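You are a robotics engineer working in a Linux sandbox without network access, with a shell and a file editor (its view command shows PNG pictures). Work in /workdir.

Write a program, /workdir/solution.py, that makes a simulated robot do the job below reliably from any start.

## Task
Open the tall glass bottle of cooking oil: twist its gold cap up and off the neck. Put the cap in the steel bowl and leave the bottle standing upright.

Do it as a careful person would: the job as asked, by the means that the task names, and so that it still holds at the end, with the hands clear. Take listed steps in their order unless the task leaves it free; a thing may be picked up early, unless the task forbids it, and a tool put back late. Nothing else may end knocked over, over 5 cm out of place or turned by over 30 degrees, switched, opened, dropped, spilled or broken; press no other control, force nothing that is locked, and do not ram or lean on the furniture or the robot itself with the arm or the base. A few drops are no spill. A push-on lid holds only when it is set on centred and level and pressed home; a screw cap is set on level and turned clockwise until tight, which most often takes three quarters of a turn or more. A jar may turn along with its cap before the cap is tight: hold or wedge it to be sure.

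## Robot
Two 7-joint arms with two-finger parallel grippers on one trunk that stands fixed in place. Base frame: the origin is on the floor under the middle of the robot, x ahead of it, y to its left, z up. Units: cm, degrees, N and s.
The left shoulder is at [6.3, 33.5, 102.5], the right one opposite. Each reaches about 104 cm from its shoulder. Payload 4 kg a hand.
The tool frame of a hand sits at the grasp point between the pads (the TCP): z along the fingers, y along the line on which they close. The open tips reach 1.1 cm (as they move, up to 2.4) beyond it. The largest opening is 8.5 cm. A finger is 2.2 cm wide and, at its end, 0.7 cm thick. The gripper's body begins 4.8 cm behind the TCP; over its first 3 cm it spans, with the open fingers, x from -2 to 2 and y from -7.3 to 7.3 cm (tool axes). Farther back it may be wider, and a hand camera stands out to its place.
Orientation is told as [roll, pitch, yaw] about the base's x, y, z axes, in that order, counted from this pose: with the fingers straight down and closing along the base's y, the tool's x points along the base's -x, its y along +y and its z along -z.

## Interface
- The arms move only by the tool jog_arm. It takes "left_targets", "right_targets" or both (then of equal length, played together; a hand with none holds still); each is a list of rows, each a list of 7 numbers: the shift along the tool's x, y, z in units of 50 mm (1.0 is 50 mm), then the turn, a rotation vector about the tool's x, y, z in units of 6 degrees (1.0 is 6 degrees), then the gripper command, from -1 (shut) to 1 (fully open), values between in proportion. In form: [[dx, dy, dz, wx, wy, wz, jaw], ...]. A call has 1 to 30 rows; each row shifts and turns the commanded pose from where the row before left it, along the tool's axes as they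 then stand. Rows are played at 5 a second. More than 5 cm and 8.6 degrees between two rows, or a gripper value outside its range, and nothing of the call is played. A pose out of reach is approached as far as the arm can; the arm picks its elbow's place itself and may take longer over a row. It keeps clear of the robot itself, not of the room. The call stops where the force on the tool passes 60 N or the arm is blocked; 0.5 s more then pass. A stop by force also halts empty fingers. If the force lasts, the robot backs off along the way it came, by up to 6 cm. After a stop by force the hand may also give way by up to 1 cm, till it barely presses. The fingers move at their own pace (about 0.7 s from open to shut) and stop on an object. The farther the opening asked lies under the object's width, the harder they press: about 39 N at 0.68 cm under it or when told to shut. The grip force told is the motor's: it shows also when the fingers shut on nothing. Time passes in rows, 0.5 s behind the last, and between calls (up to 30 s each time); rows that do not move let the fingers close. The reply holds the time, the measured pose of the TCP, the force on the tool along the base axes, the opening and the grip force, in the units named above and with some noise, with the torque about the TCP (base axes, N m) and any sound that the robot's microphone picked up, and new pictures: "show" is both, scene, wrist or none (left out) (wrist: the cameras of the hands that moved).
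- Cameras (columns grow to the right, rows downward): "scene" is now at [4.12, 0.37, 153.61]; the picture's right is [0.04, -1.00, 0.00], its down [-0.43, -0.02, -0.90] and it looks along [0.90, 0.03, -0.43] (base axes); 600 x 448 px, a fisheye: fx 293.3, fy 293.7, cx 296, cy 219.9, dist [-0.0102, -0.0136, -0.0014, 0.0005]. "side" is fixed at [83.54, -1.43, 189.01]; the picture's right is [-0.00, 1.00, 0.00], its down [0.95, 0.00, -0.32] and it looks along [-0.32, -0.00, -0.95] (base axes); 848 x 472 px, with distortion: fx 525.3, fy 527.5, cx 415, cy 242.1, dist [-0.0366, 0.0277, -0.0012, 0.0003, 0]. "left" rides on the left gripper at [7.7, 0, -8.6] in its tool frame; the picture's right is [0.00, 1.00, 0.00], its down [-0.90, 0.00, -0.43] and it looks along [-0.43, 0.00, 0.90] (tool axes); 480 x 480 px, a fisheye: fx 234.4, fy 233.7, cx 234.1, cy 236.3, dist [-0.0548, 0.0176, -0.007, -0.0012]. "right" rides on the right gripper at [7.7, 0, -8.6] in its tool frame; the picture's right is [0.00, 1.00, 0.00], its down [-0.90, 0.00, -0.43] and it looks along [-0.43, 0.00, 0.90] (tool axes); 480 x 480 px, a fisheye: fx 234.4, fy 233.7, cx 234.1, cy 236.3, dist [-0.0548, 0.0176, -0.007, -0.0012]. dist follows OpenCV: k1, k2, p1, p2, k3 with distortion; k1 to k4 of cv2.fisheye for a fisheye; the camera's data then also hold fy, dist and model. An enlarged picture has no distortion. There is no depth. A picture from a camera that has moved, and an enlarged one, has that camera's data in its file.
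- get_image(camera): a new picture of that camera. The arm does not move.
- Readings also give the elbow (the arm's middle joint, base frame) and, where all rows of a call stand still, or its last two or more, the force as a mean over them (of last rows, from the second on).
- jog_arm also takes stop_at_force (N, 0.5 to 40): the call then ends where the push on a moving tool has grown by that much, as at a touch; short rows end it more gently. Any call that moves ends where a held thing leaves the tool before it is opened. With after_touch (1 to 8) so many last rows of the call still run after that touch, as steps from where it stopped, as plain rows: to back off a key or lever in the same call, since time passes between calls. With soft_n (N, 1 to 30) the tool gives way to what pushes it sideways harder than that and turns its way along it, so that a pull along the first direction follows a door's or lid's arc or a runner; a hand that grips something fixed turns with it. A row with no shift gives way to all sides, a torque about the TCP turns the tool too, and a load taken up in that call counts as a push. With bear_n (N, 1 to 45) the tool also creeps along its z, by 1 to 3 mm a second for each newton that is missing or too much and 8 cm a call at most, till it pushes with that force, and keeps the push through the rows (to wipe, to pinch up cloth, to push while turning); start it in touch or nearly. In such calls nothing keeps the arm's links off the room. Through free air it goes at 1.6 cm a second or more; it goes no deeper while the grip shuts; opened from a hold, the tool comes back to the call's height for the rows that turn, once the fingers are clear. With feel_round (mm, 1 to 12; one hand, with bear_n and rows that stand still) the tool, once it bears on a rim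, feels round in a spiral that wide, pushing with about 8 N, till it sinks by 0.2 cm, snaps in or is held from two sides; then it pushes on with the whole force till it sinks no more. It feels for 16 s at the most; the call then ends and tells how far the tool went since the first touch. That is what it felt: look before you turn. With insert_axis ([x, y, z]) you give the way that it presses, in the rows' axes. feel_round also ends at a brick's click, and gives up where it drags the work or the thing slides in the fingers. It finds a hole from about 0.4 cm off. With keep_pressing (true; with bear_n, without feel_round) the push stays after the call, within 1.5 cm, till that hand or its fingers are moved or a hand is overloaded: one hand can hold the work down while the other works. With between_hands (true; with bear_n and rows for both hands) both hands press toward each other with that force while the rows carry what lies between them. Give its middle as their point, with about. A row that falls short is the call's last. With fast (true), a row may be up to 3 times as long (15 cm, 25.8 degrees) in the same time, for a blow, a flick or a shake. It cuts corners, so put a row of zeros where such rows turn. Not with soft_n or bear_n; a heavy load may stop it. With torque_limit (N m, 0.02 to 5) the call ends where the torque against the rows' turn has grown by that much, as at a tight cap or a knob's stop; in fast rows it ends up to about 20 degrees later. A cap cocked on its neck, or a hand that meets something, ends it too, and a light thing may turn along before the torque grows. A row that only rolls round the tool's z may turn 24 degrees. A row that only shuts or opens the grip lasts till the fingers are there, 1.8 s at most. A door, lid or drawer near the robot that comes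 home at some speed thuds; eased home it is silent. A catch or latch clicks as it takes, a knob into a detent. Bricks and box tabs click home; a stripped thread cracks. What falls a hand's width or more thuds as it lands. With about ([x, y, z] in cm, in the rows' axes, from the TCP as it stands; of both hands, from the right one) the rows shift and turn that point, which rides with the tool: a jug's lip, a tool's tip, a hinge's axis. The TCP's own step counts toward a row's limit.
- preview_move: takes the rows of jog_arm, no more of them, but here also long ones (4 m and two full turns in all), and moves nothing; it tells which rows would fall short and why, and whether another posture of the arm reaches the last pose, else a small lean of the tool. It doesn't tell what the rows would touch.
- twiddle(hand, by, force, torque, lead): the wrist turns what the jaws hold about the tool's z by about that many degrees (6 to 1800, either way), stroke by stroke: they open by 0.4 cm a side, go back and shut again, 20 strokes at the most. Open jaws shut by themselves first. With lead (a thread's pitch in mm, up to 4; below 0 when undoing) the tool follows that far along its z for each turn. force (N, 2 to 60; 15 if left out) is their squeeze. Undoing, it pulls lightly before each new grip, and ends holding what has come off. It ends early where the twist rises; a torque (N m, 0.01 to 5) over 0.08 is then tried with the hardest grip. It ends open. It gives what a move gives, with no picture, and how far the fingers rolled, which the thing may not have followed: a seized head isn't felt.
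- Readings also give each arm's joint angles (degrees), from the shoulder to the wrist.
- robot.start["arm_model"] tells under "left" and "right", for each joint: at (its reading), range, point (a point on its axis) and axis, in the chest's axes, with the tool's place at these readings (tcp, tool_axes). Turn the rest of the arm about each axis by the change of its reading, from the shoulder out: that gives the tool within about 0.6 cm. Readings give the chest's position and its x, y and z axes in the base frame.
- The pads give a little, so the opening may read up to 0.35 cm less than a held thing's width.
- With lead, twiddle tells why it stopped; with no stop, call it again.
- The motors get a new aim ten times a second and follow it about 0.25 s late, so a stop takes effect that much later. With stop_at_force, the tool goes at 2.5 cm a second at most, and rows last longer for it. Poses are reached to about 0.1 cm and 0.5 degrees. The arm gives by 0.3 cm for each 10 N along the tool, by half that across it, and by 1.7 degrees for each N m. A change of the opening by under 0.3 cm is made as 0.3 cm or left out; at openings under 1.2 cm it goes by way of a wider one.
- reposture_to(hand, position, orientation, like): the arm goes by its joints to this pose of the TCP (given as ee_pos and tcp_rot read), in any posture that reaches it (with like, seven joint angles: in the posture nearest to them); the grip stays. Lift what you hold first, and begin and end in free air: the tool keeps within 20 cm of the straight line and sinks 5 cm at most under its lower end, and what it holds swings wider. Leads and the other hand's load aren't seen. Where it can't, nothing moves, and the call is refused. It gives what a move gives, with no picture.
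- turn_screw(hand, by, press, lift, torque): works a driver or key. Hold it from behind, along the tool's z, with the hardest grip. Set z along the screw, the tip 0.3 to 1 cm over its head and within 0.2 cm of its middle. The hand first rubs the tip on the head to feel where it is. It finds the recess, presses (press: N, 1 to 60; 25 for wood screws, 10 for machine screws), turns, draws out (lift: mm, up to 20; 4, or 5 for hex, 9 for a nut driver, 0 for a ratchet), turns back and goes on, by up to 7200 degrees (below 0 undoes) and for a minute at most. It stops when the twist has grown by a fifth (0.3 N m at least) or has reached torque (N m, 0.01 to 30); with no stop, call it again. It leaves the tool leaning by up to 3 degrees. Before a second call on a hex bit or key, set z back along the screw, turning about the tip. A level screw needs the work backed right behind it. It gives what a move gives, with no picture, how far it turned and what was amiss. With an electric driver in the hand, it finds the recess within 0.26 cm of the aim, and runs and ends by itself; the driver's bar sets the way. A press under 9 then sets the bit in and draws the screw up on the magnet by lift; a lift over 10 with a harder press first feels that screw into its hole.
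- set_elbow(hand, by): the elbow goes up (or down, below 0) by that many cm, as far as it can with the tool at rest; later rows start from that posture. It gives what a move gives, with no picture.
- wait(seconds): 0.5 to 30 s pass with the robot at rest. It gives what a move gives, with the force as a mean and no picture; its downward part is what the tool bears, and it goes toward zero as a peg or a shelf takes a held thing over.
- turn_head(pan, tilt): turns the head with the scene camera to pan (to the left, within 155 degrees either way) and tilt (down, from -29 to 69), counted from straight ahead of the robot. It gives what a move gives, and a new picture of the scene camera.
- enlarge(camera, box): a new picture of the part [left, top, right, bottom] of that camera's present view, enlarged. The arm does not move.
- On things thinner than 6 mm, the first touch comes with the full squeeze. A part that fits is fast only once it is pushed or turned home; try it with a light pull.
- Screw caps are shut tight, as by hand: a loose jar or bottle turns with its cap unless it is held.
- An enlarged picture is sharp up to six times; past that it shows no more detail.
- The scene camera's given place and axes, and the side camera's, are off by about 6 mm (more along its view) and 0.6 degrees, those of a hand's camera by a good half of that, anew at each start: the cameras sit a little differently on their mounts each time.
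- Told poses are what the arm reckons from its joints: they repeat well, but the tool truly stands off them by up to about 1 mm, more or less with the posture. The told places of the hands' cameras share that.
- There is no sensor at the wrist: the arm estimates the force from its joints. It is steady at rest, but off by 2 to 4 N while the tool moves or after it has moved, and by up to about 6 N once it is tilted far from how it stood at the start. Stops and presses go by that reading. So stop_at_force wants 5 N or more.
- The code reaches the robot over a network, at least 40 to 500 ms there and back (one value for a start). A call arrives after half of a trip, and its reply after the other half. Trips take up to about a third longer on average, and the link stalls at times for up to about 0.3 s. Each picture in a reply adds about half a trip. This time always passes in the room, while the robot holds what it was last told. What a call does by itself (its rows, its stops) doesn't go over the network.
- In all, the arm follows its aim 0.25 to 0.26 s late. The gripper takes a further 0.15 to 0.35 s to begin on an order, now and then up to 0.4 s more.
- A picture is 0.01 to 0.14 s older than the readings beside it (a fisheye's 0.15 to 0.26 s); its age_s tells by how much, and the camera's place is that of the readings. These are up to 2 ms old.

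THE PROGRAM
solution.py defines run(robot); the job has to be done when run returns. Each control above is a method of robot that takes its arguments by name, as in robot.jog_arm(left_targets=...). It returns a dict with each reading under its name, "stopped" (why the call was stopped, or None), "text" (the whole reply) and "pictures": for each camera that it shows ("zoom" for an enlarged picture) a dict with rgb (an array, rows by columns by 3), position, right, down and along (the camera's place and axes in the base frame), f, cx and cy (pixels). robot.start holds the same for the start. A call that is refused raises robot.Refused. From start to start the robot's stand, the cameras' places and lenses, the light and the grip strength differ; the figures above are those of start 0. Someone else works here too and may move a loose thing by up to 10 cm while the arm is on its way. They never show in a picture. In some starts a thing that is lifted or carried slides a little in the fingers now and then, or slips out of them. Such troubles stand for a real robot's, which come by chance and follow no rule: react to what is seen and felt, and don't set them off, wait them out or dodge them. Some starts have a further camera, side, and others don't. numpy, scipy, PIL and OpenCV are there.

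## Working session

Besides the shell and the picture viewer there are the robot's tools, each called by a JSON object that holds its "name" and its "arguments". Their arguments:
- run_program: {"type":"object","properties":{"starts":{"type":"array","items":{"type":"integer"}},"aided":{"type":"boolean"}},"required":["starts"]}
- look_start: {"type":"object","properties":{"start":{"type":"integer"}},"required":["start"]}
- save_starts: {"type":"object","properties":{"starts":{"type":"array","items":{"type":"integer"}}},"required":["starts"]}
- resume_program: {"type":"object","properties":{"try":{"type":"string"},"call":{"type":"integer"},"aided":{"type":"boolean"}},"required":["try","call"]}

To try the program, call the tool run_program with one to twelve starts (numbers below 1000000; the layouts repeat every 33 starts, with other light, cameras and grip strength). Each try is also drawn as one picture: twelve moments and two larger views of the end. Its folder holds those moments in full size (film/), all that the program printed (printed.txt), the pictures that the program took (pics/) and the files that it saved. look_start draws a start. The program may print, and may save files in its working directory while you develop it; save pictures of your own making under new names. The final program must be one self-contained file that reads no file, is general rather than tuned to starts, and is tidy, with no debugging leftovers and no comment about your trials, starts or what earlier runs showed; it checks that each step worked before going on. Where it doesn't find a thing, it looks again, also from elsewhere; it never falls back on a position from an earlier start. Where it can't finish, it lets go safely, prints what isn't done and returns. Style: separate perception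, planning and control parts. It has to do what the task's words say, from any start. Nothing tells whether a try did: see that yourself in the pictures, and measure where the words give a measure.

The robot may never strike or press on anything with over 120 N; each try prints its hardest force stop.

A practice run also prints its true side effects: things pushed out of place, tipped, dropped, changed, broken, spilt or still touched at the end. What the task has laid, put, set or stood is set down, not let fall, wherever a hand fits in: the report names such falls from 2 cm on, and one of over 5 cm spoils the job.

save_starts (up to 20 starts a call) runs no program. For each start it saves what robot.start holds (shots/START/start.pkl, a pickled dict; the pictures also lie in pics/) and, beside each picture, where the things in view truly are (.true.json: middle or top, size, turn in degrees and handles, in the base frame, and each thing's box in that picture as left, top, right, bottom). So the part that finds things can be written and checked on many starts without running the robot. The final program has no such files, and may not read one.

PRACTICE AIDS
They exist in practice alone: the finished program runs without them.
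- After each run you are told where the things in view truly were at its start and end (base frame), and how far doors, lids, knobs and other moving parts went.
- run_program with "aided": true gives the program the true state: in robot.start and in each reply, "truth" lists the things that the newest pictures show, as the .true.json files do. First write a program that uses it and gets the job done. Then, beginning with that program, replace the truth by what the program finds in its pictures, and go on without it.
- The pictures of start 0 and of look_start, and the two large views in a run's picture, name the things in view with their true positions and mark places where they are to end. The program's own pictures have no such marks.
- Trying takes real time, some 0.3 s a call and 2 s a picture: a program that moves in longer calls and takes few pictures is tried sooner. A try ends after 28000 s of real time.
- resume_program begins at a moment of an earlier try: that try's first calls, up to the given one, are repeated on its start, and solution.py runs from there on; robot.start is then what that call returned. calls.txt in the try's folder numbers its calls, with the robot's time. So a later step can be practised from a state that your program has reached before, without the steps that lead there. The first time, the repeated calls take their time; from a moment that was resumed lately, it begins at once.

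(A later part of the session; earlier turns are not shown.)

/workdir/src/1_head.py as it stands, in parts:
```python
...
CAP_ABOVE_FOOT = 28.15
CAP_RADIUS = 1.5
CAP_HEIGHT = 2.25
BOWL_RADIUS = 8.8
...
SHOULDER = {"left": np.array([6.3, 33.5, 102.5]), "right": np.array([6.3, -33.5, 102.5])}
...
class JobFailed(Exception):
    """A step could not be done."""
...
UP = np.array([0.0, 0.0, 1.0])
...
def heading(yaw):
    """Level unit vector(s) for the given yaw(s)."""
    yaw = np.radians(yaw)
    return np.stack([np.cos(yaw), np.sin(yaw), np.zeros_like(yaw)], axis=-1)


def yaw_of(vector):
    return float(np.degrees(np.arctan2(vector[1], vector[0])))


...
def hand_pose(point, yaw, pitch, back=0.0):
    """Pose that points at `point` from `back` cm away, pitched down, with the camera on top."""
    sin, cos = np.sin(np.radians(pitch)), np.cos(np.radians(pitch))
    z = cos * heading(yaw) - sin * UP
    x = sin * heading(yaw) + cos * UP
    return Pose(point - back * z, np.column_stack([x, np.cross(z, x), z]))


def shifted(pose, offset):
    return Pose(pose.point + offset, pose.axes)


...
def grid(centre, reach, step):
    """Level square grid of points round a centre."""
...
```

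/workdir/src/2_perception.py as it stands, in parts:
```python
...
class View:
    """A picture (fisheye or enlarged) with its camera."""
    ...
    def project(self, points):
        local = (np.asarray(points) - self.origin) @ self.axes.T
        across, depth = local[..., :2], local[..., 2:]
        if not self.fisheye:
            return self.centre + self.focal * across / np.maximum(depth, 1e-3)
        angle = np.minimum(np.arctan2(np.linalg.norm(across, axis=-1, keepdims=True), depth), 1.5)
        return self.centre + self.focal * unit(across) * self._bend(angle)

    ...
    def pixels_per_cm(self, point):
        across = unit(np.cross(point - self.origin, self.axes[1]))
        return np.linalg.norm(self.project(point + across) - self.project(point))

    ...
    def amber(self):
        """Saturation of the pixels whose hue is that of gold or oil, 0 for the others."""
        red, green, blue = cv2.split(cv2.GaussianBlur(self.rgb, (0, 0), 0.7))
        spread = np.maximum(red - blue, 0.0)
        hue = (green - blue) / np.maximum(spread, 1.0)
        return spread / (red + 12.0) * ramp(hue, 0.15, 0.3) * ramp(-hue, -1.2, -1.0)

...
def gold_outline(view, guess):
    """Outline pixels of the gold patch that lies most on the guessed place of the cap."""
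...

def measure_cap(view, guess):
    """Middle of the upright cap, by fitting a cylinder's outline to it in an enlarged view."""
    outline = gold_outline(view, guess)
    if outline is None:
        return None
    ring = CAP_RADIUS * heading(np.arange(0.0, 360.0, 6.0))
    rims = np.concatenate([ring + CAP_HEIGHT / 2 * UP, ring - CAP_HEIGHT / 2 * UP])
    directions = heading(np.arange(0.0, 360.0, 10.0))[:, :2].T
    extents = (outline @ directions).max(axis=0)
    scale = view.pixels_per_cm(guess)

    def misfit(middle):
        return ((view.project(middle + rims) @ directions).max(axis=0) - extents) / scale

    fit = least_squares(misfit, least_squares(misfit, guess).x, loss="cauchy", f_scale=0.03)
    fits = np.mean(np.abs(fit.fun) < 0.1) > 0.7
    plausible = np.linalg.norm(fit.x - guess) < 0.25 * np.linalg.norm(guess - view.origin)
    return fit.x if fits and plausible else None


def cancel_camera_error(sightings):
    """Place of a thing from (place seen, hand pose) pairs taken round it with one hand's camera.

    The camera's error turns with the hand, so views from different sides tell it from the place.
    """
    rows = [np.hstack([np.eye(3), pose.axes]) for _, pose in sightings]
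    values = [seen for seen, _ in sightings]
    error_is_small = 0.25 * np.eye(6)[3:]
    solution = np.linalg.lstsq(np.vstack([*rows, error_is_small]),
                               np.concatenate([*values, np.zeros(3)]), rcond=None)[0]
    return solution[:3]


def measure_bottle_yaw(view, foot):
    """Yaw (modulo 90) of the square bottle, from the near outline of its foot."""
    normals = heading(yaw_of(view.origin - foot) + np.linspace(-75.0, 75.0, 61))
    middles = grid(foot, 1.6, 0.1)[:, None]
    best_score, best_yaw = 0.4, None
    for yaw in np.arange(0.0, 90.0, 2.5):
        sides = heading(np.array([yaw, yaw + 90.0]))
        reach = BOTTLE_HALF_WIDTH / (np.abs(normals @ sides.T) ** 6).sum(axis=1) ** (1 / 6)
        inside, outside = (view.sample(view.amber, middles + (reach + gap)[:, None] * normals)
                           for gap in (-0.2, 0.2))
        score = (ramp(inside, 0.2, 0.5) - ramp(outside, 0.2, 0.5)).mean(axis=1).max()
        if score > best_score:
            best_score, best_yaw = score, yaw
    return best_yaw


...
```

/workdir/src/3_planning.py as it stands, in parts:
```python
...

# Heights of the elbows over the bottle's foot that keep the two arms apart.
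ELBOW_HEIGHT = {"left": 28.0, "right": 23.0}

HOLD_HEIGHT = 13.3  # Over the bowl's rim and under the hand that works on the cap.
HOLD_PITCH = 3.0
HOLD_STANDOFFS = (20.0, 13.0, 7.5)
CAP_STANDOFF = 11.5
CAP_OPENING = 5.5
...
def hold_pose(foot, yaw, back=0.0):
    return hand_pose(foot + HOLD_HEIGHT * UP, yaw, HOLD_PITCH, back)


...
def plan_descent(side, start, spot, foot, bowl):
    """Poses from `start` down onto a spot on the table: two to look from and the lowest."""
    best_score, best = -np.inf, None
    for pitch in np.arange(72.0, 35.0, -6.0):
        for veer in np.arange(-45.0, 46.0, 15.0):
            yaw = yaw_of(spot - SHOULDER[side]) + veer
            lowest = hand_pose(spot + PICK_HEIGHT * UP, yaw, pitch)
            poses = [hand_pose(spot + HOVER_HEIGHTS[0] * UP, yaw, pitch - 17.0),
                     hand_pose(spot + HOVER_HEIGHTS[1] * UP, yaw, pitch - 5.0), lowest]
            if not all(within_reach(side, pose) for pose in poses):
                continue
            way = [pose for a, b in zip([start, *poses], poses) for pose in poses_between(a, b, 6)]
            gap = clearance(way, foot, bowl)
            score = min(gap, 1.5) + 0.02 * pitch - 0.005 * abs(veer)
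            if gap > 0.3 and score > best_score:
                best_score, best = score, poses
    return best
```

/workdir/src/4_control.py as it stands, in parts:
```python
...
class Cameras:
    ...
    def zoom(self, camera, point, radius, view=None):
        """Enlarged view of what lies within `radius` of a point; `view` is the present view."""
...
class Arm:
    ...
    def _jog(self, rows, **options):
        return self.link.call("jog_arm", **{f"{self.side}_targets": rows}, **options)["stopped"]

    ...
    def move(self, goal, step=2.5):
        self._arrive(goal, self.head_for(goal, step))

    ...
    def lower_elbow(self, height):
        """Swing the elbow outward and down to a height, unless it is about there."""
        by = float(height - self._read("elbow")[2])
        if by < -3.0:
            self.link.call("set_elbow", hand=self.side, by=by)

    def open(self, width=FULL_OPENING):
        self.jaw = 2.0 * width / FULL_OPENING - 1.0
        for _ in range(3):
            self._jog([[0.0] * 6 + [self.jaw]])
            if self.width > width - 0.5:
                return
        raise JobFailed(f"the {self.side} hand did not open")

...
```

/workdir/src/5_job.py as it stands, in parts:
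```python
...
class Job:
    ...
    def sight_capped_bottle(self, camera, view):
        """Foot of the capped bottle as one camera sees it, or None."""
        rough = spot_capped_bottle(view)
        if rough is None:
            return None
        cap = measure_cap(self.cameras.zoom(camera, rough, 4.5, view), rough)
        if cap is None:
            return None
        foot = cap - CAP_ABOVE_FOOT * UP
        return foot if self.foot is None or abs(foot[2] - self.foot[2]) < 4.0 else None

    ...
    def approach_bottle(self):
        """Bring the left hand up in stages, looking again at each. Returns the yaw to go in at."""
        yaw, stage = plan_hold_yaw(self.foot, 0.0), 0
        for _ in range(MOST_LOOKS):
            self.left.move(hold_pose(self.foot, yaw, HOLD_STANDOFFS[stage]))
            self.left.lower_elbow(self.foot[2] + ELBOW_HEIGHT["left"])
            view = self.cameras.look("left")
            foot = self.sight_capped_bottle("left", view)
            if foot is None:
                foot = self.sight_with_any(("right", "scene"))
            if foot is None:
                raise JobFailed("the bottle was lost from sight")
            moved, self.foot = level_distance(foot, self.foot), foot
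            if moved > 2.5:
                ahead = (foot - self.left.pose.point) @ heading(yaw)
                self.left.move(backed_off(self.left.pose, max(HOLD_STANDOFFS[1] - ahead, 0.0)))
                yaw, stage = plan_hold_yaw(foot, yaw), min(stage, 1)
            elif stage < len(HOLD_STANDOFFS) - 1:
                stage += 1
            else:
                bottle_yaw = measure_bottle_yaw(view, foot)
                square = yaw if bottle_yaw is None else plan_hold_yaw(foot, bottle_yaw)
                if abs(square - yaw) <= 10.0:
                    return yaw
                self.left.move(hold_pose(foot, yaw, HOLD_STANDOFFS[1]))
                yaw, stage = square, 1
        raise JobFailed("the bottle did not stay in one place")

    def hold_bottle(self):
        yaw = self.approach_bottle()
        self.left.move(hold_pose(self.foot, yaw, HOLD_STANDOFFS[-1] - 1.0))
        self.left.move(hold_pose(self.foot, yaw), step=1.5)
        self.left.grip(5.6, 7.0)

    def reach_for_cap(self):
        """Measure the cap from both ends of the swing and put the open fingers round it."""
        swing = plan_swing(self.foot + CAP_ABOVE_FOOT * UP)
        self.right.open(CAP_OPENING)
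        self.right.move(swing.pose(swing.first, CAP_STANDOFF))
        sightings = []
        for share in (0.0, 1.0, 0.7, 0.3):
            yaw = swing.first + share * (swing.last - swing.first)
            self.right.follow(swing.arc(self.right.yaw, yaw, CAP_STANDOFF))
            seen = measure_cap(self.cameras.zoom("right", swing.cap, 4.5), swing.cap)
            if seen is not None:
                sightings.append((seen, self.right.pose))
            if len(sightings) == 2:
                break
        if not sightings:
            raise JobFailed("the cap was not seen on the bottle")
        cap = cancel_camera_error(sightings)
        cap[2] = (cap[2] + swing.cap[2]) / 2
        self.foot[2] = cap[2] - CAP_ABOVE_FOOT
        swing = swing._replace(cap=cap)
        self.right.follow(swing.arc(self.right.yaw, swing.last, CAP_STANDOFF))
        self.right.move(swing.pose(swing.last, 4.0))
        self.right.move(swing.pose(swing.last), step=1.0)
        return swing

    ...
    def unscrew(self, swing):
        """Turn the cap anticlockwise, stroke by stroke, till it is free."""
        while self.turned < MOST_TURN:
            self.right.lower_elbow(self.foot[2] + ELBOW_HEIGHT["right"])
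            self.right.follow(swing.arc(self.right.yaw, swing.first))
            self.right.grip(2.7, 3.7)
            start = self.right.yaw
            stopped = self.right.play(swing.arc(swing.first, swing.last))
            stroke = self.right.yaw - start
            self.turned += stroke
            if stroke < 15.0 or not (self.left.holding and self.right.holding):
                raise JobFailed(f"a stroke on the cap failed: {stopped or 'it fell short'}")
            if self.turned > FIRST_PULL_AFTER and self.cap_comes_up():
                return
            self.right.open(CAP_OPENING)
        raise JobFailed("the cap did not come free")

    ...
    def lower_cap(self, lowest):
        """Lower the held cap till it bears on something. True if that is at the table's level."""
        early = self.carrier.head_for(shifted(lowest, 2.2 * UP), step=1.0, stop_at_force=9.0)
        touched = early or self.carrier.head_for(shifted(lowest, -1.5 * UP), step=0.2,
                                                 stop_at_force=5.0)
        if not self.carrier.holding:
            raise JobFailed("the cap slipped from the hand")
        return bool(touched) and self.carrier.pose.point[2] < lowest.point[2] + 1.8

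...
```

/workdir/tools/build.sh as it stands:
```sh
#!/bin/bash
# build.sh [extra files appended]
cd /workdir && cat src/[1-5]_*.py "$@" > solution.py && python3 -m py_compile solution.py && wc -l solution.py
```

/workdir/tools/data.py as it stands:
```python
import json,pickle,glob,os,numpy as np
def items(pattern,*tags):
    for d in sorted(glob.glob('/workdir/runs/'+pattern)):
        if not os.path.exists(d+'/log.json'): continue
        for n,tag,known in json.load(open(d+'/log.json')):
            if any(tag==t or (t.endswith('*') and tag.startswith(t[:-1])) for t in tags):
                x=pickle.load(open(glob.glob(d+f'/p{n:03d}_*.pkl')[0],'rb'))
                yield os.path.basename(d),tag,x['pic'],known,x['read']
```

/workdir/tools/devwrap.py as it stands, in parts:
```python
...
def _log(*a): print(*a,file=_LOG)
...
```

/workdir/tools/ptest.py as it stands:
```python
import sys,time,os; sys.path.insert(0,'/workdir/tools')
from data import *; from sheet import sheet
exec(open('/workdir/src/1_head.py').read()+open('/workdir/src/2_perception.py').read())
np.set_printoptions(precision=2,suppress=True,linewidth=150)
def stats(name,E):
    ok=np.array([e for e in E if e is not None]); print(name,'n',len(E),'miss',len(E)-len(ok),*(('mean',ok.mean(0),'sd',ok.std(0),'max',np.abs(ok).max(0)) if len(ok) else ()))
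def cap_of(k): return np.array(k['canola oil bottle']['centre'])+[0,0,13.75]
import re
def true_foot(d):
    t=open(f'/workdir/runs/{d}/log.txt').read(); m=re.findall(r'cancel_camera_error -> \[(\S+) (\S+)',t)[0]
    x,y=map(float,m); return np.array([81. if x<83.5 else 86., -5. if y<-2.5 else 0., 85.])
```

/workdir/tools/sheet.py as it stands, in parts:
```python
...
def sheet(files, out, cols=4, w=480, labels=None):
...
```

View /workdir/viz/s.png

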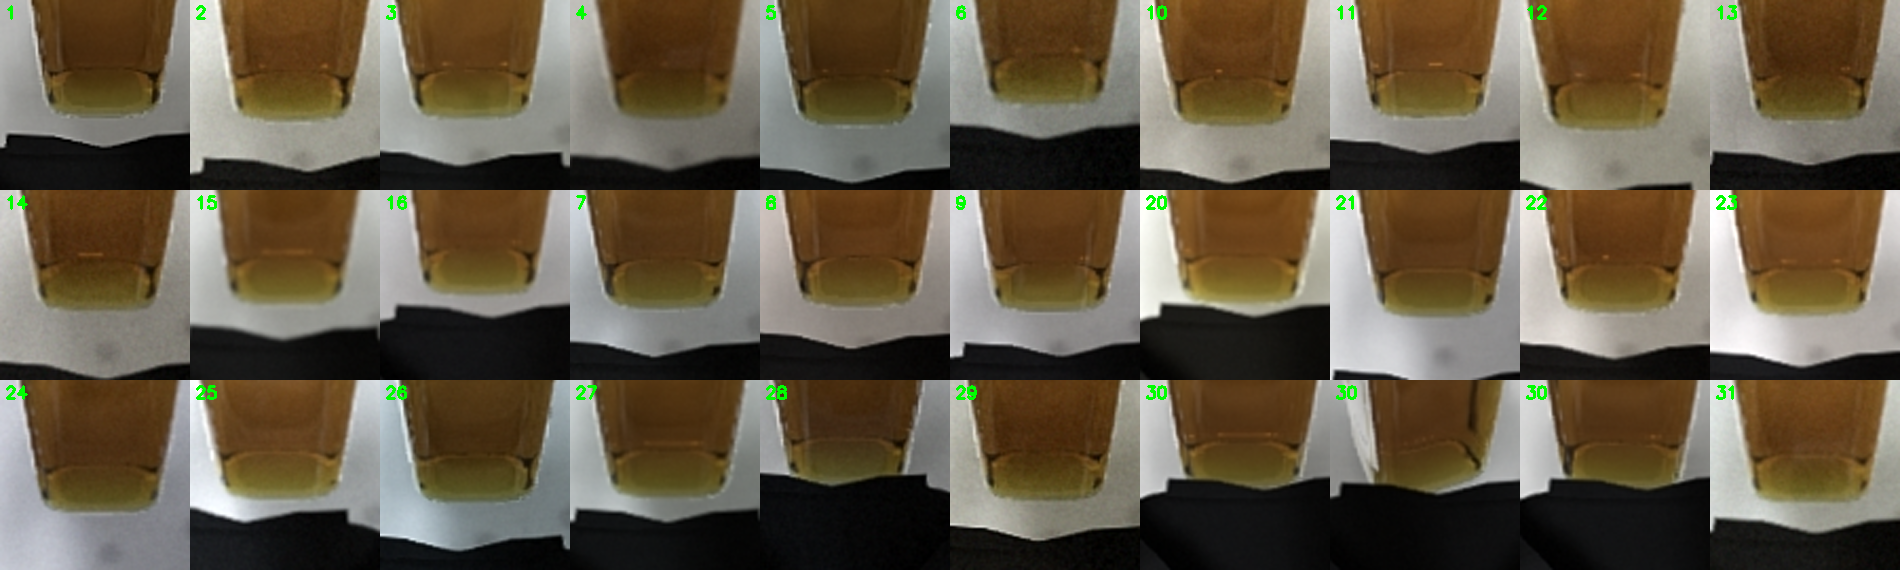

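```bash
cd /workdir && python3 - <<'E'
def sub(f,*pairs):
    s=open(f).read()
    for a,b in pairs:
        assert s.count(a)==1,(f,a,s.count(a)); s=s.replace(a,b)
    open(f,'w').write(s)
sub('src/1_head.py',("CAP_HEIGHT = 2.25","CAP_HEIGHT = 2.0"))
s=open('src/2_perception.py').read()
a=s.index('def measure_cap'); b=s.index('def cancel_camera_error')
s=s[:a]+'''def measure_cap(view, guess):
    """Middle of the upright cap, by fitting a cylinder's outline to it in an enlarged view.

    How much of its side shows depends on the view, so that depth is fitted along with the place.
    """
    outline = gold_outline(view, guess)
    if outline is None:
        return None
    top_rim = CAP_RADIUS * heading(np.arange(0.0, 360.0, 6.0)) + CAP_HEIGHT / 2 * UP
    directions = heading(np.arange(0.0, 360.0, 10.0))[:, :2].T
    extents = (outline @ directions).max(axis=0)
    scale = view.pixels_per_cm(guess)

    def misfit(unknowns):
        rims = unknowns[:3] + np.concatenate([top_rim, top_rim - unknowns[3] * UP])
        return ((view.project(rims) @ directions).max(axis=0) - extents) / scale

    rough = least_squares(misfit, [*guess, CAP_HEIGHT]).x
    fit = least_squares(misfit, rough, loss="cauchy", f_scale=0.03)
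    middle, depth = fit.x[:3], fit.x[3]
    cap_shaped = np.mean(np.abs(fit.fun) < 0.1) > 0.65 and abs(depth - CAP_HEIGHT) < 0.7
    near_guess = np.linalg.norm(middle - guess) < 0.25 * np.linalg.norm(guess - view.origin)
    return middle if cap_shaped and near_guess else None


'''+s[b:]
open('src/2_perception.py','w').write(s)
sub('src/2_perception.py',("np.linspace(-75.0, 75.0, 61))\n    middles = grid(foot, 1.6, 0.1)","np.linspace(-75.0, 75.0, 31))\n    middles = grid(foot, 2.4, 0.15)"),("np.arange(0.0, 90.0, 2.5)","np.arange(0.0, 90.0, 3.0)"))
sub('src/3_planning.py',('''# Heights of the elbows over the bottle's foot that keep the two arms apart.
ELBOW_HEIGHT = {"left": 28.0, "right": 23.0}

''',''),("(20.0, 13.0, 7.5)","(20.0, 13.5, 8.5)"),("CAP_STANDOFF = 11.5","ELBOW_HEIGHT = 23.0  # The right elbow, out and down to here, stays off the left arm.\nCAP_STANDOFF = 11.5"),
 ("np.arange(72.0, 35.0, -6.0)","np.arange(67.0, 35.0, -6.0)"),("yaw, pitch - 17.0)","yaw, pitch - 12.0)"),("yaw, pitch - 5.0), lowest]","yaw, pitch), lowest]"))
sub('src/5_job.py',('''            self.left.lower_elbow(self.foot[2] + ELBOW_HEIGHT["left"])\n''',''),('ELBOW_HEIGHT["right"]','ELBOW_HEIGHT'),
 ("self.cameras.zoom(camera, rough, 4.5, view)","self.cameras.zoom(camera, rough, 3.2, view)"),
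 ("self.left.move(hold_pose(self.foot, yaw), step=1.5)","self.left.move(hold_pose(self.foot, yaw, 0.4), step=1.5)"),
 ("HOLD_STANDOFFS[-1] - 1.0","HOLD_STANDOFFS[-1] - 1.5"),
 ("self.foot[2] = cap[2] - CAP_ABOVE_FOOT","self.foot[2] = self.bowl[2] = cap[2] - CAP_ABOVE_FOOT"),
 ("shifted(lowest, -1.5 * UP)","shifted(lowest, -2.2 * UP)"))
E
cat > tools/dev_drop.py <<'E'

# ---- development: let the cap fall once, somewhere on its way
_rng=np.random.default_rng(); _state={'dropped':False}
_set=Job.set_cap_in_bowl
def _dropping(self):
    if not _state['dropped']:
        _state['dropped']=True; arm=self.carrier
        a=_rng.uniform(0,6.28); kind=_rng.integers(3)
        where=[self.foot+[-4,-8,32], self.foot+[_rng.uniform(-16,-9),_rng.uniform(2,14),_rng.uniform(9,14)], self.foot+[_rng.uniform(-2,6),_rng.uniform(-24,-12),_rng.uniform(10,16)]][kind]
        _log('DROP',kind,where)
        if kind:
            arm.move(hand_pose(self.foot+[-13,-8,30],20,35)); 
            arm.move(hand_pose(where+[0,0,10],yaw_of(where-SHOULDER['right']),40)); arm.move(hand_pose(where,yaw_of(where-SHOULDER['right']),45))
        arm._jog([[0.]*6+[.2]]); arm._jog([[0.]*6+[-1.]])
        raise JobFailed('(test) cap let fall')
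    _set(self)
Job.set_cap_in_bowl=_dropping
E
tools/build.sh tools/devwrap.py tools/dev_drop.py
```

```text
943 solution.py
```

{"name": "run_program", "arguments": {"starts": [100,101,102,103,104,105,106,107], "aided": true}}

```text
start 100: the program ran to its end; ended at 127 s after 126 calls; force stops 0; side effects: none; picture: runs/013_start100/film.png
truly, at the start (base frame, cm): canola oil bottle middle [86.0, 0.0, 99.4], turned 180.0 degrees
truly, at the end (base frame, cm): canola oil bottle middle [86.1, -0.2, 99.4], turned 179.0 degrees; washing machine program dial middle [60.6, 3.5, 77.6], turned to -0.0 degrees (shut 0.0, open 315.0); washing machine soap drawer middle [69.7, 21.5, 77.0], slid to 0.0 (shut 0.0, open 20.0); steel bowl middle [73.0, -14.0, 88.2], turned -180.0 degrees
truly, parts that move: washing machine program dial turns from 0 (shut) to 315 (open) degrees: -0 at the start, -0 to -0 on the way, -0 at the end; washing machine soap drawer slides from 0 (shut) to 200 (open) mm: 0 at the start, 0 to 0 on the way, 0 at the end; washing machine stop cock turns from 0 (shut) to 90 (open) degrees: 90 at the start, 90 to 90 on the way, 90 at the end
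Setback: (test) cap let fall.
Setback: the fallen cap is out of reach.
Setback: the fallen cap is out of reach.
Setback: the fallen cap is out of reach.
Setback: the fallen cap is out of reach.
Not done: putting the cap in the bowl.

start 101: the program ran to its end; ended at 194 s after 132 calls; force stops 0; side effects: olive oil bottle/cap is still touched; picture: runs/013_start101/film.png
truly, at the start (base frame, cm): canola oil bottle middle [81.0, 0.0, 99.4], turned 180.0 degrees
truly, at the end (base frame, cm): canola oil bottle middle [81.0, -0.1, 99.4], turned 180.0 degrees; lid middle [52.1, 14.2, 114.2], turned 100.0 degrees; washing machine program dial middle [55.6, 3.5, 77.6], turned to -0.0 degrees (shut 0.0, open 315.0); washing machine soap drawer middle [64.7, 21.5, 77.0], slid to 0.0 (shut 0.0, open 20.0); steel bowl middle [68.0, -14.0, 88.2], turned 180.0 degrees
truly, parts that move: washing machine program dial turns from 0 (shut) to 315 (open) degrees: -0 at the start, -0 to -0 on the way, -0 at the end; washing machine soap drawer slides from 0 (shut) to 200 (open) mm: 0 at the start, 0 to 0 on the way, 0 at the end; washing machine stop cock turns from 0 (shut) to 90 (open) degrees: 90 at the start, 90 to 90 on the way, 90 at the end; washing machine door turns from 0 (shut) to 130 (open) degrees: 0 at the start, 0 to 0 on the way, 0 at the end
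Setback: (test) cap let fall.
Setback: the left hand did not arrive: it fell short.
Setback: the left hand did not arrive: it fell short.
Setback: the left hand did not arrive: it fell short.
Setback: the left hand did not arrive: stopped in row 6 (right hand): the arm was blocked (hand on the other arm); the commanded pose is now the measured one.
Setback: the left hand did not arrive: it fell short.
Setback: the left hand did not arrive: it fell short.
Not done: putting the cap in the bowl.

start 102: the program ran to its end; ended at 156 s after 129 calls; force stops 0; side effects: none; picture: runs/013_start102/film.png
truly, at the start (base frame, cm): canola oil bottle middle [81.0, -5.0, 99.4], turned 180.0 degrees
truly, at the end (base frame, cm): canola oil bottle middle [81.0, -5.0, 99.4], turned -180.0 degrees; lid middle [62.0, -3.6, 86.6], turned 118.0 degrees; washing machine program dial middle [55.6, -1.5, 77.6], turned to -0.0 degrees (shut 0.0, open 315.0); washing machine soap drawer middle [64.7, 16.5, 77.0], slid to 0.0 (shut 0.0, open 20.0); steel bowl middle [68.0, -19.0, 88.2], turned 180.0 degrees
truly, parts that move: washing machine program dial turns from 0 (shut) to 315 (open) degrees: -0 at the start, -0 to -0 on the way, -0 at the end; washing machine soap drawer slides from 0 (shut) to 200 (open) mm: 0 at the start, 0 to 0 on the way, 0 at the end; washing machine stop cock turns from 0 (shut) to 90 (open) degrees: 90 at the start, 90 to 90 on the way, 90 at the end
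Setback: (test) cap let fall.
Setback: the fallen cap is out of reach.
Setback: the fallen cap is out of reach.
Setback: the fallen cap is out of reach.
Setback: the fallen cap is out of reach.
Not done: putting the cap in the bowl.

start 103: the program ran to its end; ended at 194 s after 125 calls; force stops 0; side effects: none; picture: runs/013_start103/film.png
truly, at the start (base frame, cm): canola oil bottle middle [86.0, 0.0, 99.4], turned 180.0 degrees
truly, at the end (base frame, cm): canola oil bottle middle [86.1, -0.2, 99.4], turned 179.0 degrees; washing machine program dial middle [60.6, 3.5, 77.6], turned to -0.0 degrees (shut 0.0, open 315.0); washing machine soap drawer middle [69.7, 21.5, 77.0], slid to 0.0 (shut 0.0, open 20.0); steel bowl middle [73.0, -14.0, 88.2], turned 180.0 degrees
truly, parts that move: washing machine program dial turns from 0 (shut) to 315 (open) degrees: -0 at the start, -0 to -0 on the way, -0 at the end; washing machine soap drawer slides from 0 (shut) to 200 (open) mm: 0 at the start, 0 to 0 on the way, 0 at the end; washing machine stop cock turns from 0 (shut) to 90 (open) degrees: 90 at the start, 90 to 90 on the way, 90 at the end
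Setback: (test) cap let fall.
Setback: the fallen cap is out of reach.
Setback: the fallen cap is out of reach.
Setback: the fallen cap is out of reach.
Setback: the fallen cap is out of reach.
Not done: putting the cap in the bowl.

start 104: the program ran to its end; ended at 136 s after 128 calls; force stops 0; side effects: none; picture: runs/013_start104/film.png
truly, at the start (base frame, cm): canola oil bottle middle [81.0, 0.0, 99.4], turned 180.0 degrees
truly, at the end (base frame, cm): canola oil bottle middle [81.1, -0.3, 99.4], turned 179.0 degrees; washing machine program dial middle [55.6, 3.5, 77.6], turned to -0.0 degrees (shut 0.0, open 315.0); washing machine soap drawer middle [64.7, 21.5, 77.0], slid to 0.0 (shut 0.0, open 20.0); steel bowl middle [68.0, -14.0, 88.2], turned 180.0 degrees
truly, parts that move: washing machine program dial turns from 0 (shut) to 315 (open) degrees: -0 at the start, -0 to -0 on the way, -0 at the end; washing machine soap drawer slides from 0 (shut) to 200 (open) mm: 0 at the start, 0 to 0 on the way, 0 at the end; washing machine stop cock turns from 0 (shut) to 90 (open) degrees: 90 at the start, 90 to 90 on the way, 90 at the end
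Setback: (test) cap let fall.
Setback: the fallen cap is out of reach.
Setback: the fallen cap is out of reach.
Setback: the fallen cap is out of reach.
Setback: the fallen cap is out of reach.
Not done: putting the cap in the bowl.

start 105: the program ran to its end; ended at 177 s after 124 calls; force stops 0; side effects: none; picture: runs/013_start105/film.png
truly, at the start (base frame, cm): canola oil bottle middle [81.0, -5.0, 99.4], turned 180.0 degrees
truly, at the end (base frame, cm): canola oil bottle middle [81.0, -5.1, 99.4], turned 180.0 degrees; washing machine program dial middle [55.6, -1.5, 77.6], turned to -0.0 degrees (shut 0.0, open 315.0); washing machine soap drawer middle [64.7, 16.5, 77.0], slid to 0.0 (shut 0.0, open 20.0); steel bowl middle [68.0, -19.0, 88.2], turned 180.0 degrees
truly, parts that move: washing machine program dial turns from 0 (shut) to 315 (open) degrees: -0 at the start, -0 to -0 on the way, -0 at the end; washing machine soap drawer slides from 0 (shut) to 200 (open) mm: 0 at the start, 0 to 0 on the way, 0 at the end; washing machine stop cock turns from 0 (shut) to 90 (open) degrees: 90 at the start, 90 to 90 on the way, 90 at the end
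Setback: (test) cap let fall.
Setback: the fallen cap is out of reach.
Setback: the fallen cap is out of reach.
Setback: the fallen cap is out of reach.
Setback: the fallen cap is out of reach.
Not done: putting the cap in the bowl.

start 106: the program ran to its end; ended at 155 s after 129 calls; force stops 0; side effects: none; picture: runs/013_start106/film.png
truly, at the start (base frame, cm): canola oil bottle middle [86.0, 0.0, 99.4], turned 180.0 degrees
truly, at the end (base frame, cm): canola oil bottle middle [86.1, -0.2, 99.4], turned 180.0 degrees; washing machine program dial middle [60.6, 3.5, 77.6], turned to -0.0 degrees (shut 0.0, open 315.0); washing machine soap drawer middle [69.7, 21.5, 77.0], slid to 0.0 (shut 0.0, open 20.0); steel bowl middle [73.0, -14.0, 88.2], turned 180.0 degrees
truly, parts that move: washing machine program dial turns from 0 (shut) to 315 (open) degrees: -0 at the start, -0 to -0 on the way, -0 at the end; washing machine soap drawer slides from 0 (shut) to 200 (open) mm: 0 at the start, 0 to 0 on the way, 0 at the end; washing machine stop cock turns from 0 (shut) to 90 (open) degrees: 90 at the start, 90 to 90 on the way, 90 at the end
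Setback: (test) cap let fall.
Setback: the fallen cap is out of reach.
Setback: the fallen cap is out of reach.
Setback: the fallen cap is out of reach.
Setback: the fallen cap is out of reach.
Not done: putting the cap in the bowl.

start 107: the program ran to its end; ended at 133 s after 125 calls; force stops 0; side effects: none; picture: runs/013_start107/film.png
truly, at the start (base frame, cm): canola oil bottle middle [81.0, 0.0, 99.4], turned 180.0 degrees
truly, at the end (base frame, cm): canola oil bottle middle [81.0, -0.1, 99.4], turned 180.0 degrees; washing machine program dial middle [55.6, 3.5, 77.6], turned to -0.0 degrees (shut 0.0, open 315.0); washing machine soap drawer middle [64.7, 21.5, 77.0], slid to 0.0 (shut 0.0, open 20.0); steel bowl middle [68.0, -14.0, 88.2], turned 180.0 degrees
truly, parts that move: washing machine program dial turns from 0 (shut) to 315 (open) degrees: -0 at the start, -0 to -0 on the way, -0 at the end; washing machine soap drawer slides from 0 (shut) to 200 (open) mm: 0 at the start, 0 to 0 on the way, 0 at the end; washing machine stop cock turns from 0 (shut) to 90 (open) degrees: 90 at the start, 90 to 90 on the way, 90 at the end
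Setback: (test) cap let fall.
Setback: the fallen cap is out of reach.
Setback: the fallen cap is out of reach.
Setback: the fallen cap is out of reach.
Setback: the fallen cap is out of reach.
Not done: putting the cap in the bowl.
```

```bash
cd /workdir && for s in 100 101 102 103 104 105 106 107; do echo == $s; sed -n '/DROP/,$p' runs/013_start$s/log.txt | grep -E "DROP|TRUTH lid|find_loose|find_standing" | head -8 | cut -c1-120; done; sed -n '/DROP/,$p' runs/013_start101/log.txt | grep -v "  pic" | cut -c1-200 | head -50
```

```text
== 100
DROP 0 [81.51 -8.37 117.17]
    TRUTH lid [110.4, -0.8, 86.0] -13.0 180
    find_standing_bottle -> [85.51 -0.87 85.17]
    find_loose_cap -> [85.63 -0.90 85.17]
    find_standing_bottle -> [85.51 -0.87 85.17]
    find_loose_cap -> [85.63 -0.90 85.17]
    find_standing_bottle -> [85.51 -0.87 85.17]
    find_loose_cap -> [85.63 -0.90 85.17]
== 101
DROP 1 [71.14 1.97 96.00]
    TRUTH lid [68.0, -8.0, 114.9] 73.0 7
    TRUTH lid [71.5, 2.1, 105.9] 82.0 12
    TRUTH lid [71.5, 2.2, 95.9] 83.0 17
    TRUTH lid [64.8, -1.6, 86.0] 78.0 0
    find_standing_bottle -> [79.69 -0.12 84.98]
    find_loose_cap -> [65.16 -1.58 84.98]
    find_loose_cap -> [64.96 -1.98 84.98]
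== 102
DROP 1 [68.38 -1.72 97.12]
    TRUTH lid [68.5, -12.9, 114.7] 83.0 9
    TRUTH lid [68.8, -1.5, 106.7] 90.0 15
    TRUTH lid [68.7, -1.4, 96.8] 91.0 19
    TRUTH lid [62.0, -3.7, 86.6] 118.0 90
    find_standing_bottle -> [80.31 -4.76 84.93]
    find_loose_cap -> [81.11 -5.12 84.93]
    find_standing_bottle -> [80.06 -5.26 84.93]
== 103
DROP 0 [82.14 -8.22 116.83]
    TRUTH lid [106.8, -2.2, 87.0] -111.0 99
    find_standing_bottle -> [84.89 0.03 84.83]
    find_loose_cap -> [85.61 -0.21 84.83]
    find_standing_bottle -> [85.64 0.53 84.83]
    find_loose_cap -> [85.54 -0.17 84.83]
    find_standing_bottle -> [85.51 0.40 84.83]
    find_loose_cap -> [85.71 -0.20 84.83]
== 104
DROP 2 [85.41 -13.93 99.78]
    TRUTH lid [68.4, -8.2, 115.0] 75.0 12
    TRUTH lid [85.8, -13.7, 110.1] 68.0 20
    TRUTH lid [85.9, -13.8, 100.1] 69.0 26
    TRUTH lid [76.8, -16.9, 86.0] 125.0 179
    find_standing_bottle -> [80.23 -0.86 84.69]
    find_loose_cap -> [80.53 -0.56 84.69]
    find_standing_bottle -> [80.15 -0.86 84.69]
== 105
DROP 0 [76.90 -13.05 116.85]
    TRUTH lid [108.6, -14.3, 87.7] 36.0 84
    find_standing_bottle -> [79.40 -4.55 84.85]
    find_loose_cap -> [80.53 -4.75 84.85]
    find_standing_bottle -> [79.40 -4.55 84.85]
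    find_loose_cap -> [80.52 -4.63 84.85]
    find_standing_bottle -> [79.40 -4.55 84.85]
    find_loose_cap -> [80.52 -4.63 84.85]
== 106
DROP 2 [86.59 -20.87 98.27]
    TRUTH lid [73.3, -8.1, 114.9] 78.0 10
    TRUTH lid [87.2, -20.6, 108.2] 68.0 15
    TRUTH lid [87.1, -20.7, 98.2] 68.0 20
    TRUTH lid [80.1, -22.0, 86.0] 67.0 0
    find_standing_bottle -> [85.73 0.24 84.74]
    find_loose_cap -> [85.63 -0.36 84.74]
    find_standing_bottle -> [85.73 0.24 84.74]
== 107
DROP 0 [77.07 -8.08 116.92]
    TRUTH lid [83.5, -14.8, 86.6] -79.0 165
    TRUTH lid [84.7, -15.3, 86.0] -28.0 180
    find_standing_bottle -> [80.07 -0.08 84.92]
    find_loose_cap -> [80.47 0.00 84.92]
    find_standing_bottle -> [80.07 -0.08 84.92]
    find_loose_cap -> [80.47 0.00 84.92]
    find_standing_bottle -> [80.07 -0.08 84.92]
DROP 1 [71.14 1.97 96.00]
    TRUTH lid [68.0, -8.0, 114.9] 73.0 7
 106.6 _dropping        jog r p[67.65 -8.12 114.98] y20 p35 F[-0.9, 2.2, -0.6] w3.19 e[31, -45, 134] q[-24, 42, -87, 92, 89, 53, -63] 
    TRUTH lid [71.5, 2.1, 105.9] 82.0 12
 108.4 _dropping        jog r p[71.14 1.95 106.03] y28 p40 F[-1.5, 2.1, -0.2] w3.19 e[39, -39, 128] q[-8, 54, -79, 81, 92, 52, -55] 
    TRUTH lid [71.5, 2.2, 95.9] 83.0 17
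 110.0 _dropping        jog r p[71.12 1.99 96.00] y29 p45 F[-0.4, 2.6, 0.3] w3.19 e[42, -38, 123] q[-6, 61, -74, 84, 98, 49, -60] 
    TRUTH lid [64.8, -1.6, 86.0] 78.0 0
 111.2 _dropping        jog r p[71.11 2.00 96.01] y29 p45 F[-0.5, 2.8, 0.4] w5.08 e[42, -38, 123] q[-6, 61, -74, 84, 98, 49, -60] 
 112.7 _dropping        jog r p[71.11 2.00 96.01] y29 p45 F[-0.5, 2.8, 0.4] w0.0 e[42, -38, 123] q[-6, 61, -74, 84, 98, 49, -60] 
 114.3 withdraw         jog r p[71.11 1.99 96.00] y29 p45 F[-0.5, 2.7, 0.3] w5.47 e[42, -38, 123] q[-6, 61, -74, 84, 98, 49, -60] 
 116.3 withdraw         jog r p[65.56 -1.13 102.39] y29 p45 F[-1.1, 2.9, -0.4] w5.47 e[38, -42, 129] q[-13, 52, -81, 93, 91, 52, -61] 
 119.3 withdraw         jog r p[55.67 -11.04 128.00] y20 p42 F[0.1, 2.2, -1.4] w5.47 e[23, -47, 139] q[-35, 32, -109, 81, 65, 74, -46] 
 120.5 withdraw         jog r p[55.67 -11.02 127.99] y20 p42 F[-0.1, 2.3, -1.3] w8.47 e[23, -46, 139] q[-35, 32, -109, 81, 65, 74, -46] 
 121.3 withdraw         jog l p[51.73 14.81 115.98] y-25 p15 F[-0.9, 1.8, -0.1] w8.52 e[3, 37, 144] q[46, -8, 27, 137, 10, -25, -4] 
    find_bowl -> [68.69 -13.92 84.98]
    spot_capped_bottle -> None
    spot_capped_bottle -> None
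    spot_capped_bottle -> None
    find_standing_bottle -> [79.69 -0.12 84.98]
    find_loose_cap -> [65.16 -1.58 84.98]
 125.7 pick_up_cap      jog l p[51.73 14.81 115.98] y-25 p15 F[-1.1, 1.8, -0.2] w5.52 e[3, 37, 144] q[46, -8, 27, 137, 10, -25, -4] 
 129.4 close_in         jog l p[65.12 -1.58 104.92] y-46 p55 F[-1.1, 0.6, -0.2] w5.52 e[22, 13, 136] q[52, 36, 50, 76, 125, -56, -127] 
    find_loose_cap -> [64.96 -1.98 84.98]
 131.1 close_in         jog l p[65.01 -1.95 97.01] y-61 p67 F[-0.4, 0.4, 1.8] w5.52 e[28, 12, 131] q[45, 47, 45, 64, 128, -68, -118] 
    find_loose_cap -> [64.76 -1.78 84.98]
 135.6 pick_up_cap      jog l p[64.77 -1.90 87.82] y-61 p67 F[-1.4, 0.5, 0.4] w5.52 e[30, 10, 128] q[45, 51, 42, 73, 123, -58, -110] 
 137.5 pick_up_cap      jog l p[64.77 -1.90 87.85] y-61 p67 F[-1.4, 0.4, 0.4] w3.24 e[30, 10, 128] q[45, 51, 42, 73, 123, -58, -110] 
    TRUTH lid [64.9, -1.6, 95.2] 78.0 0
 139.5 pick_up_cap      jog l p[65.02 -1.84 97.07] y-61 p67 F[-0.5, 0.8, -0.6] w3.24 e[28, 12, 131] q[45, 47, 45, 65, 128, -69, -118] 
    TRUTH lid [68.0, -11.2, 101.3] 96.0 10
 141.5 close_in         jog l p[67.88 -11.20 103.16] y-42 p57 F[-2.2, 1.2, -0.5] w3.24 e[25, 7, 130] q[55, 48, 53, 57, 126, -61, -145] 
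 142.3 close_in         jog l p[67.88 -11.18 103.15] y-42 p57 F[-2.3, 1.1, -0.5] w3.24 e[25, 8, 130] q[55, 48, 53, 57, 126, -61, -145] 
 143.1 withdraw         jog r p[55.70 -11.04 127.97] y20 p42 F[-0.3, 1.5, 0.0] w8.47 e[23, -46, 139] q[-35, 32, -109, 81, 65, 74, -46] 
    TRUTH lid [64.4, -8.0, 108.8] 96.0 9
 144.9 withdraw         jog l p[64.29 -7.97 110.69] y-42 p58 F[-1.3, 1.2, -0.8] w3.24 e[21, 10, 134] q[58, 40, 56, 59, 130, -67, -146] 
    TRUTH lid [51.8, 14.2, 114.8] 100.0 52
 149.4 withdraw         jog l p[50.59 14.80 116.08] y-25 p15 F[-0.5, 1.6, -0.2] w3.24 e[-1, 15, 140] q[115, 26, 128, 139, 61, -51, -63] 
    find_bowl -> [68.69 -13.92 84.98]
    TRUTH lid [67.0, -10.8, 104.3] 102.0 16
 154.8 close_in         jog l p[66.71 -10.67 106.09] y-36 p50 F[-2.5, 1.4, 0.7] w3.24 e[19, 4, 130] q[67, 49, 72, 69, 112, -58, -142] 
 155.6 close_in         jog l p[66.70 -10.76 106.09] y-36 p50 F[-1.5, 0.2, -0.7] w3.24 e[19, 4, 130] q[67, 49, 72, 68, 112, -58, -142] 
 156.4 withdraw         jog r p[55.70 -11.03 127.97] y20 p42 F[-0.1, 2.1, 0.3] w8.47 e[23, -46, 139] q[-35, 31, -109, 81, 65, 74, -46] 
    TRUTH lid [62.4, -7.6, 111.0] 102.0 16
 158.3 withdraw         jog l p[62.19 -7.44 112.88] y-36 p51 F[1.8, -0.3, -4.5] w3.24 e[15, 6, 134] q[73, 41, 79, 71, 118, -64, -144] 
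    TRUTH lid [51.7, 14.3, 114.7] 100.0 52
 161.4 withdraw         jog l p[50.51 14.91 115.96] y-25 p14 F[-1.2, 0.8, -0.9] w3.24 e[-1, 18, 141] q[120, 23, 129, 140, 58, -48, -59] 
    find_bowl -> [68.69 -13.92 84.98]
    TRUTH lid [66.9, -10.7, 103.9] 95.0 15
 166.0 close_in         jog l p[66.74 -10.64 106.13] y-35 p50 F[-1.4, 1.3, -0.5] w3.19 e[19, 4, 130] q[67, 48, 70, 69, 114, -56, -143] 
```

```bash
cd /workdir && cat > /tmp/t7.py <<'E'
exec(open('/workdir/tools/ptest.py').read())
from scipy.spatial.transform import Rotation as Ro
out={}
for d,tag,p,k,r in items('012*','sight_bowl_right'):
    v=View(p); m=v.amber[235:350,190:280]>.55; n,l,st,c=cv2.connectedComponentsWithStats(m.astype('u1')); i=1+st[1:,4].argmax(); out.setdefault(d,[]).append((st[i,0]+st[i,2]/2,st[i,1]))
for d in out: print(d,[tuple(map(float,x)) for x in out[d]])
L=[];lab=[]
for s in (100,102,104,106,107,105):
    it=[x for x in items(f'013_start{s}','search_scene','search_left','search_right','<listcomp>_scene','<listcomp>_left','<listcomp>_right')][-3:]
    for d,tag,p,k,r in it:
        im=p['rgb'].copy(); u=View(p).project(np.array(k['lid']['centre'])).astype(int); cv2.circle(im,tuple(map(int,u)),16,(255,0,0),1); L.append(im[:448,-480:] if 'scene' not in tag else im[:,60:540]); lab.append(d[9:]+tag[-6:])
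sheet(L,'/workdir/viz/s.png',6,330,lab)
E
python3 /tmp/t7.py
```

```text
012_start20 [(46.5, 26.0), (46.5, 26.0), (47.5, 39.0)]
012_start21 [(42.0, 26.0), (41.5, 27.0), (42.0, 25.0)]
012_start22 [(47.5, 26.0), (47.0, 26.0), (48.0, 36.0)]
012_start23 [(39.0, 21.0), (39.5, 21.0), (40.0, 41.0)]
012_start24 [(43.5, 36.0), (44.5, 36.0), (43.0, 45.0)]
012_start25 [(42.5, 25.0), (42.5, 25.0), (42.0, 24.0)]
012_start26 [(46.5, 17.0), (48.0, 17.0), (46.5, 27.0)]
012_start27 [(37.0, 29.0), (37.5, 29.0), (37.5, 32.0)]
012_start28 [(39.5, 31.0), (40.5, 32.0), (41.0, 33.0)]
012_start29 [(51.0, 25.0), (51.0, 24.0), (51.5, 26.0), (51.0, 25.0), (51.0, 40.0)]
012_start30 [(43.0, 28.0), (43.0, 28.0), (43.5, 39.0)]
012_start31 [(41.0, 37.0), (41.0, 38.0), (40.5, 36.0)]
```

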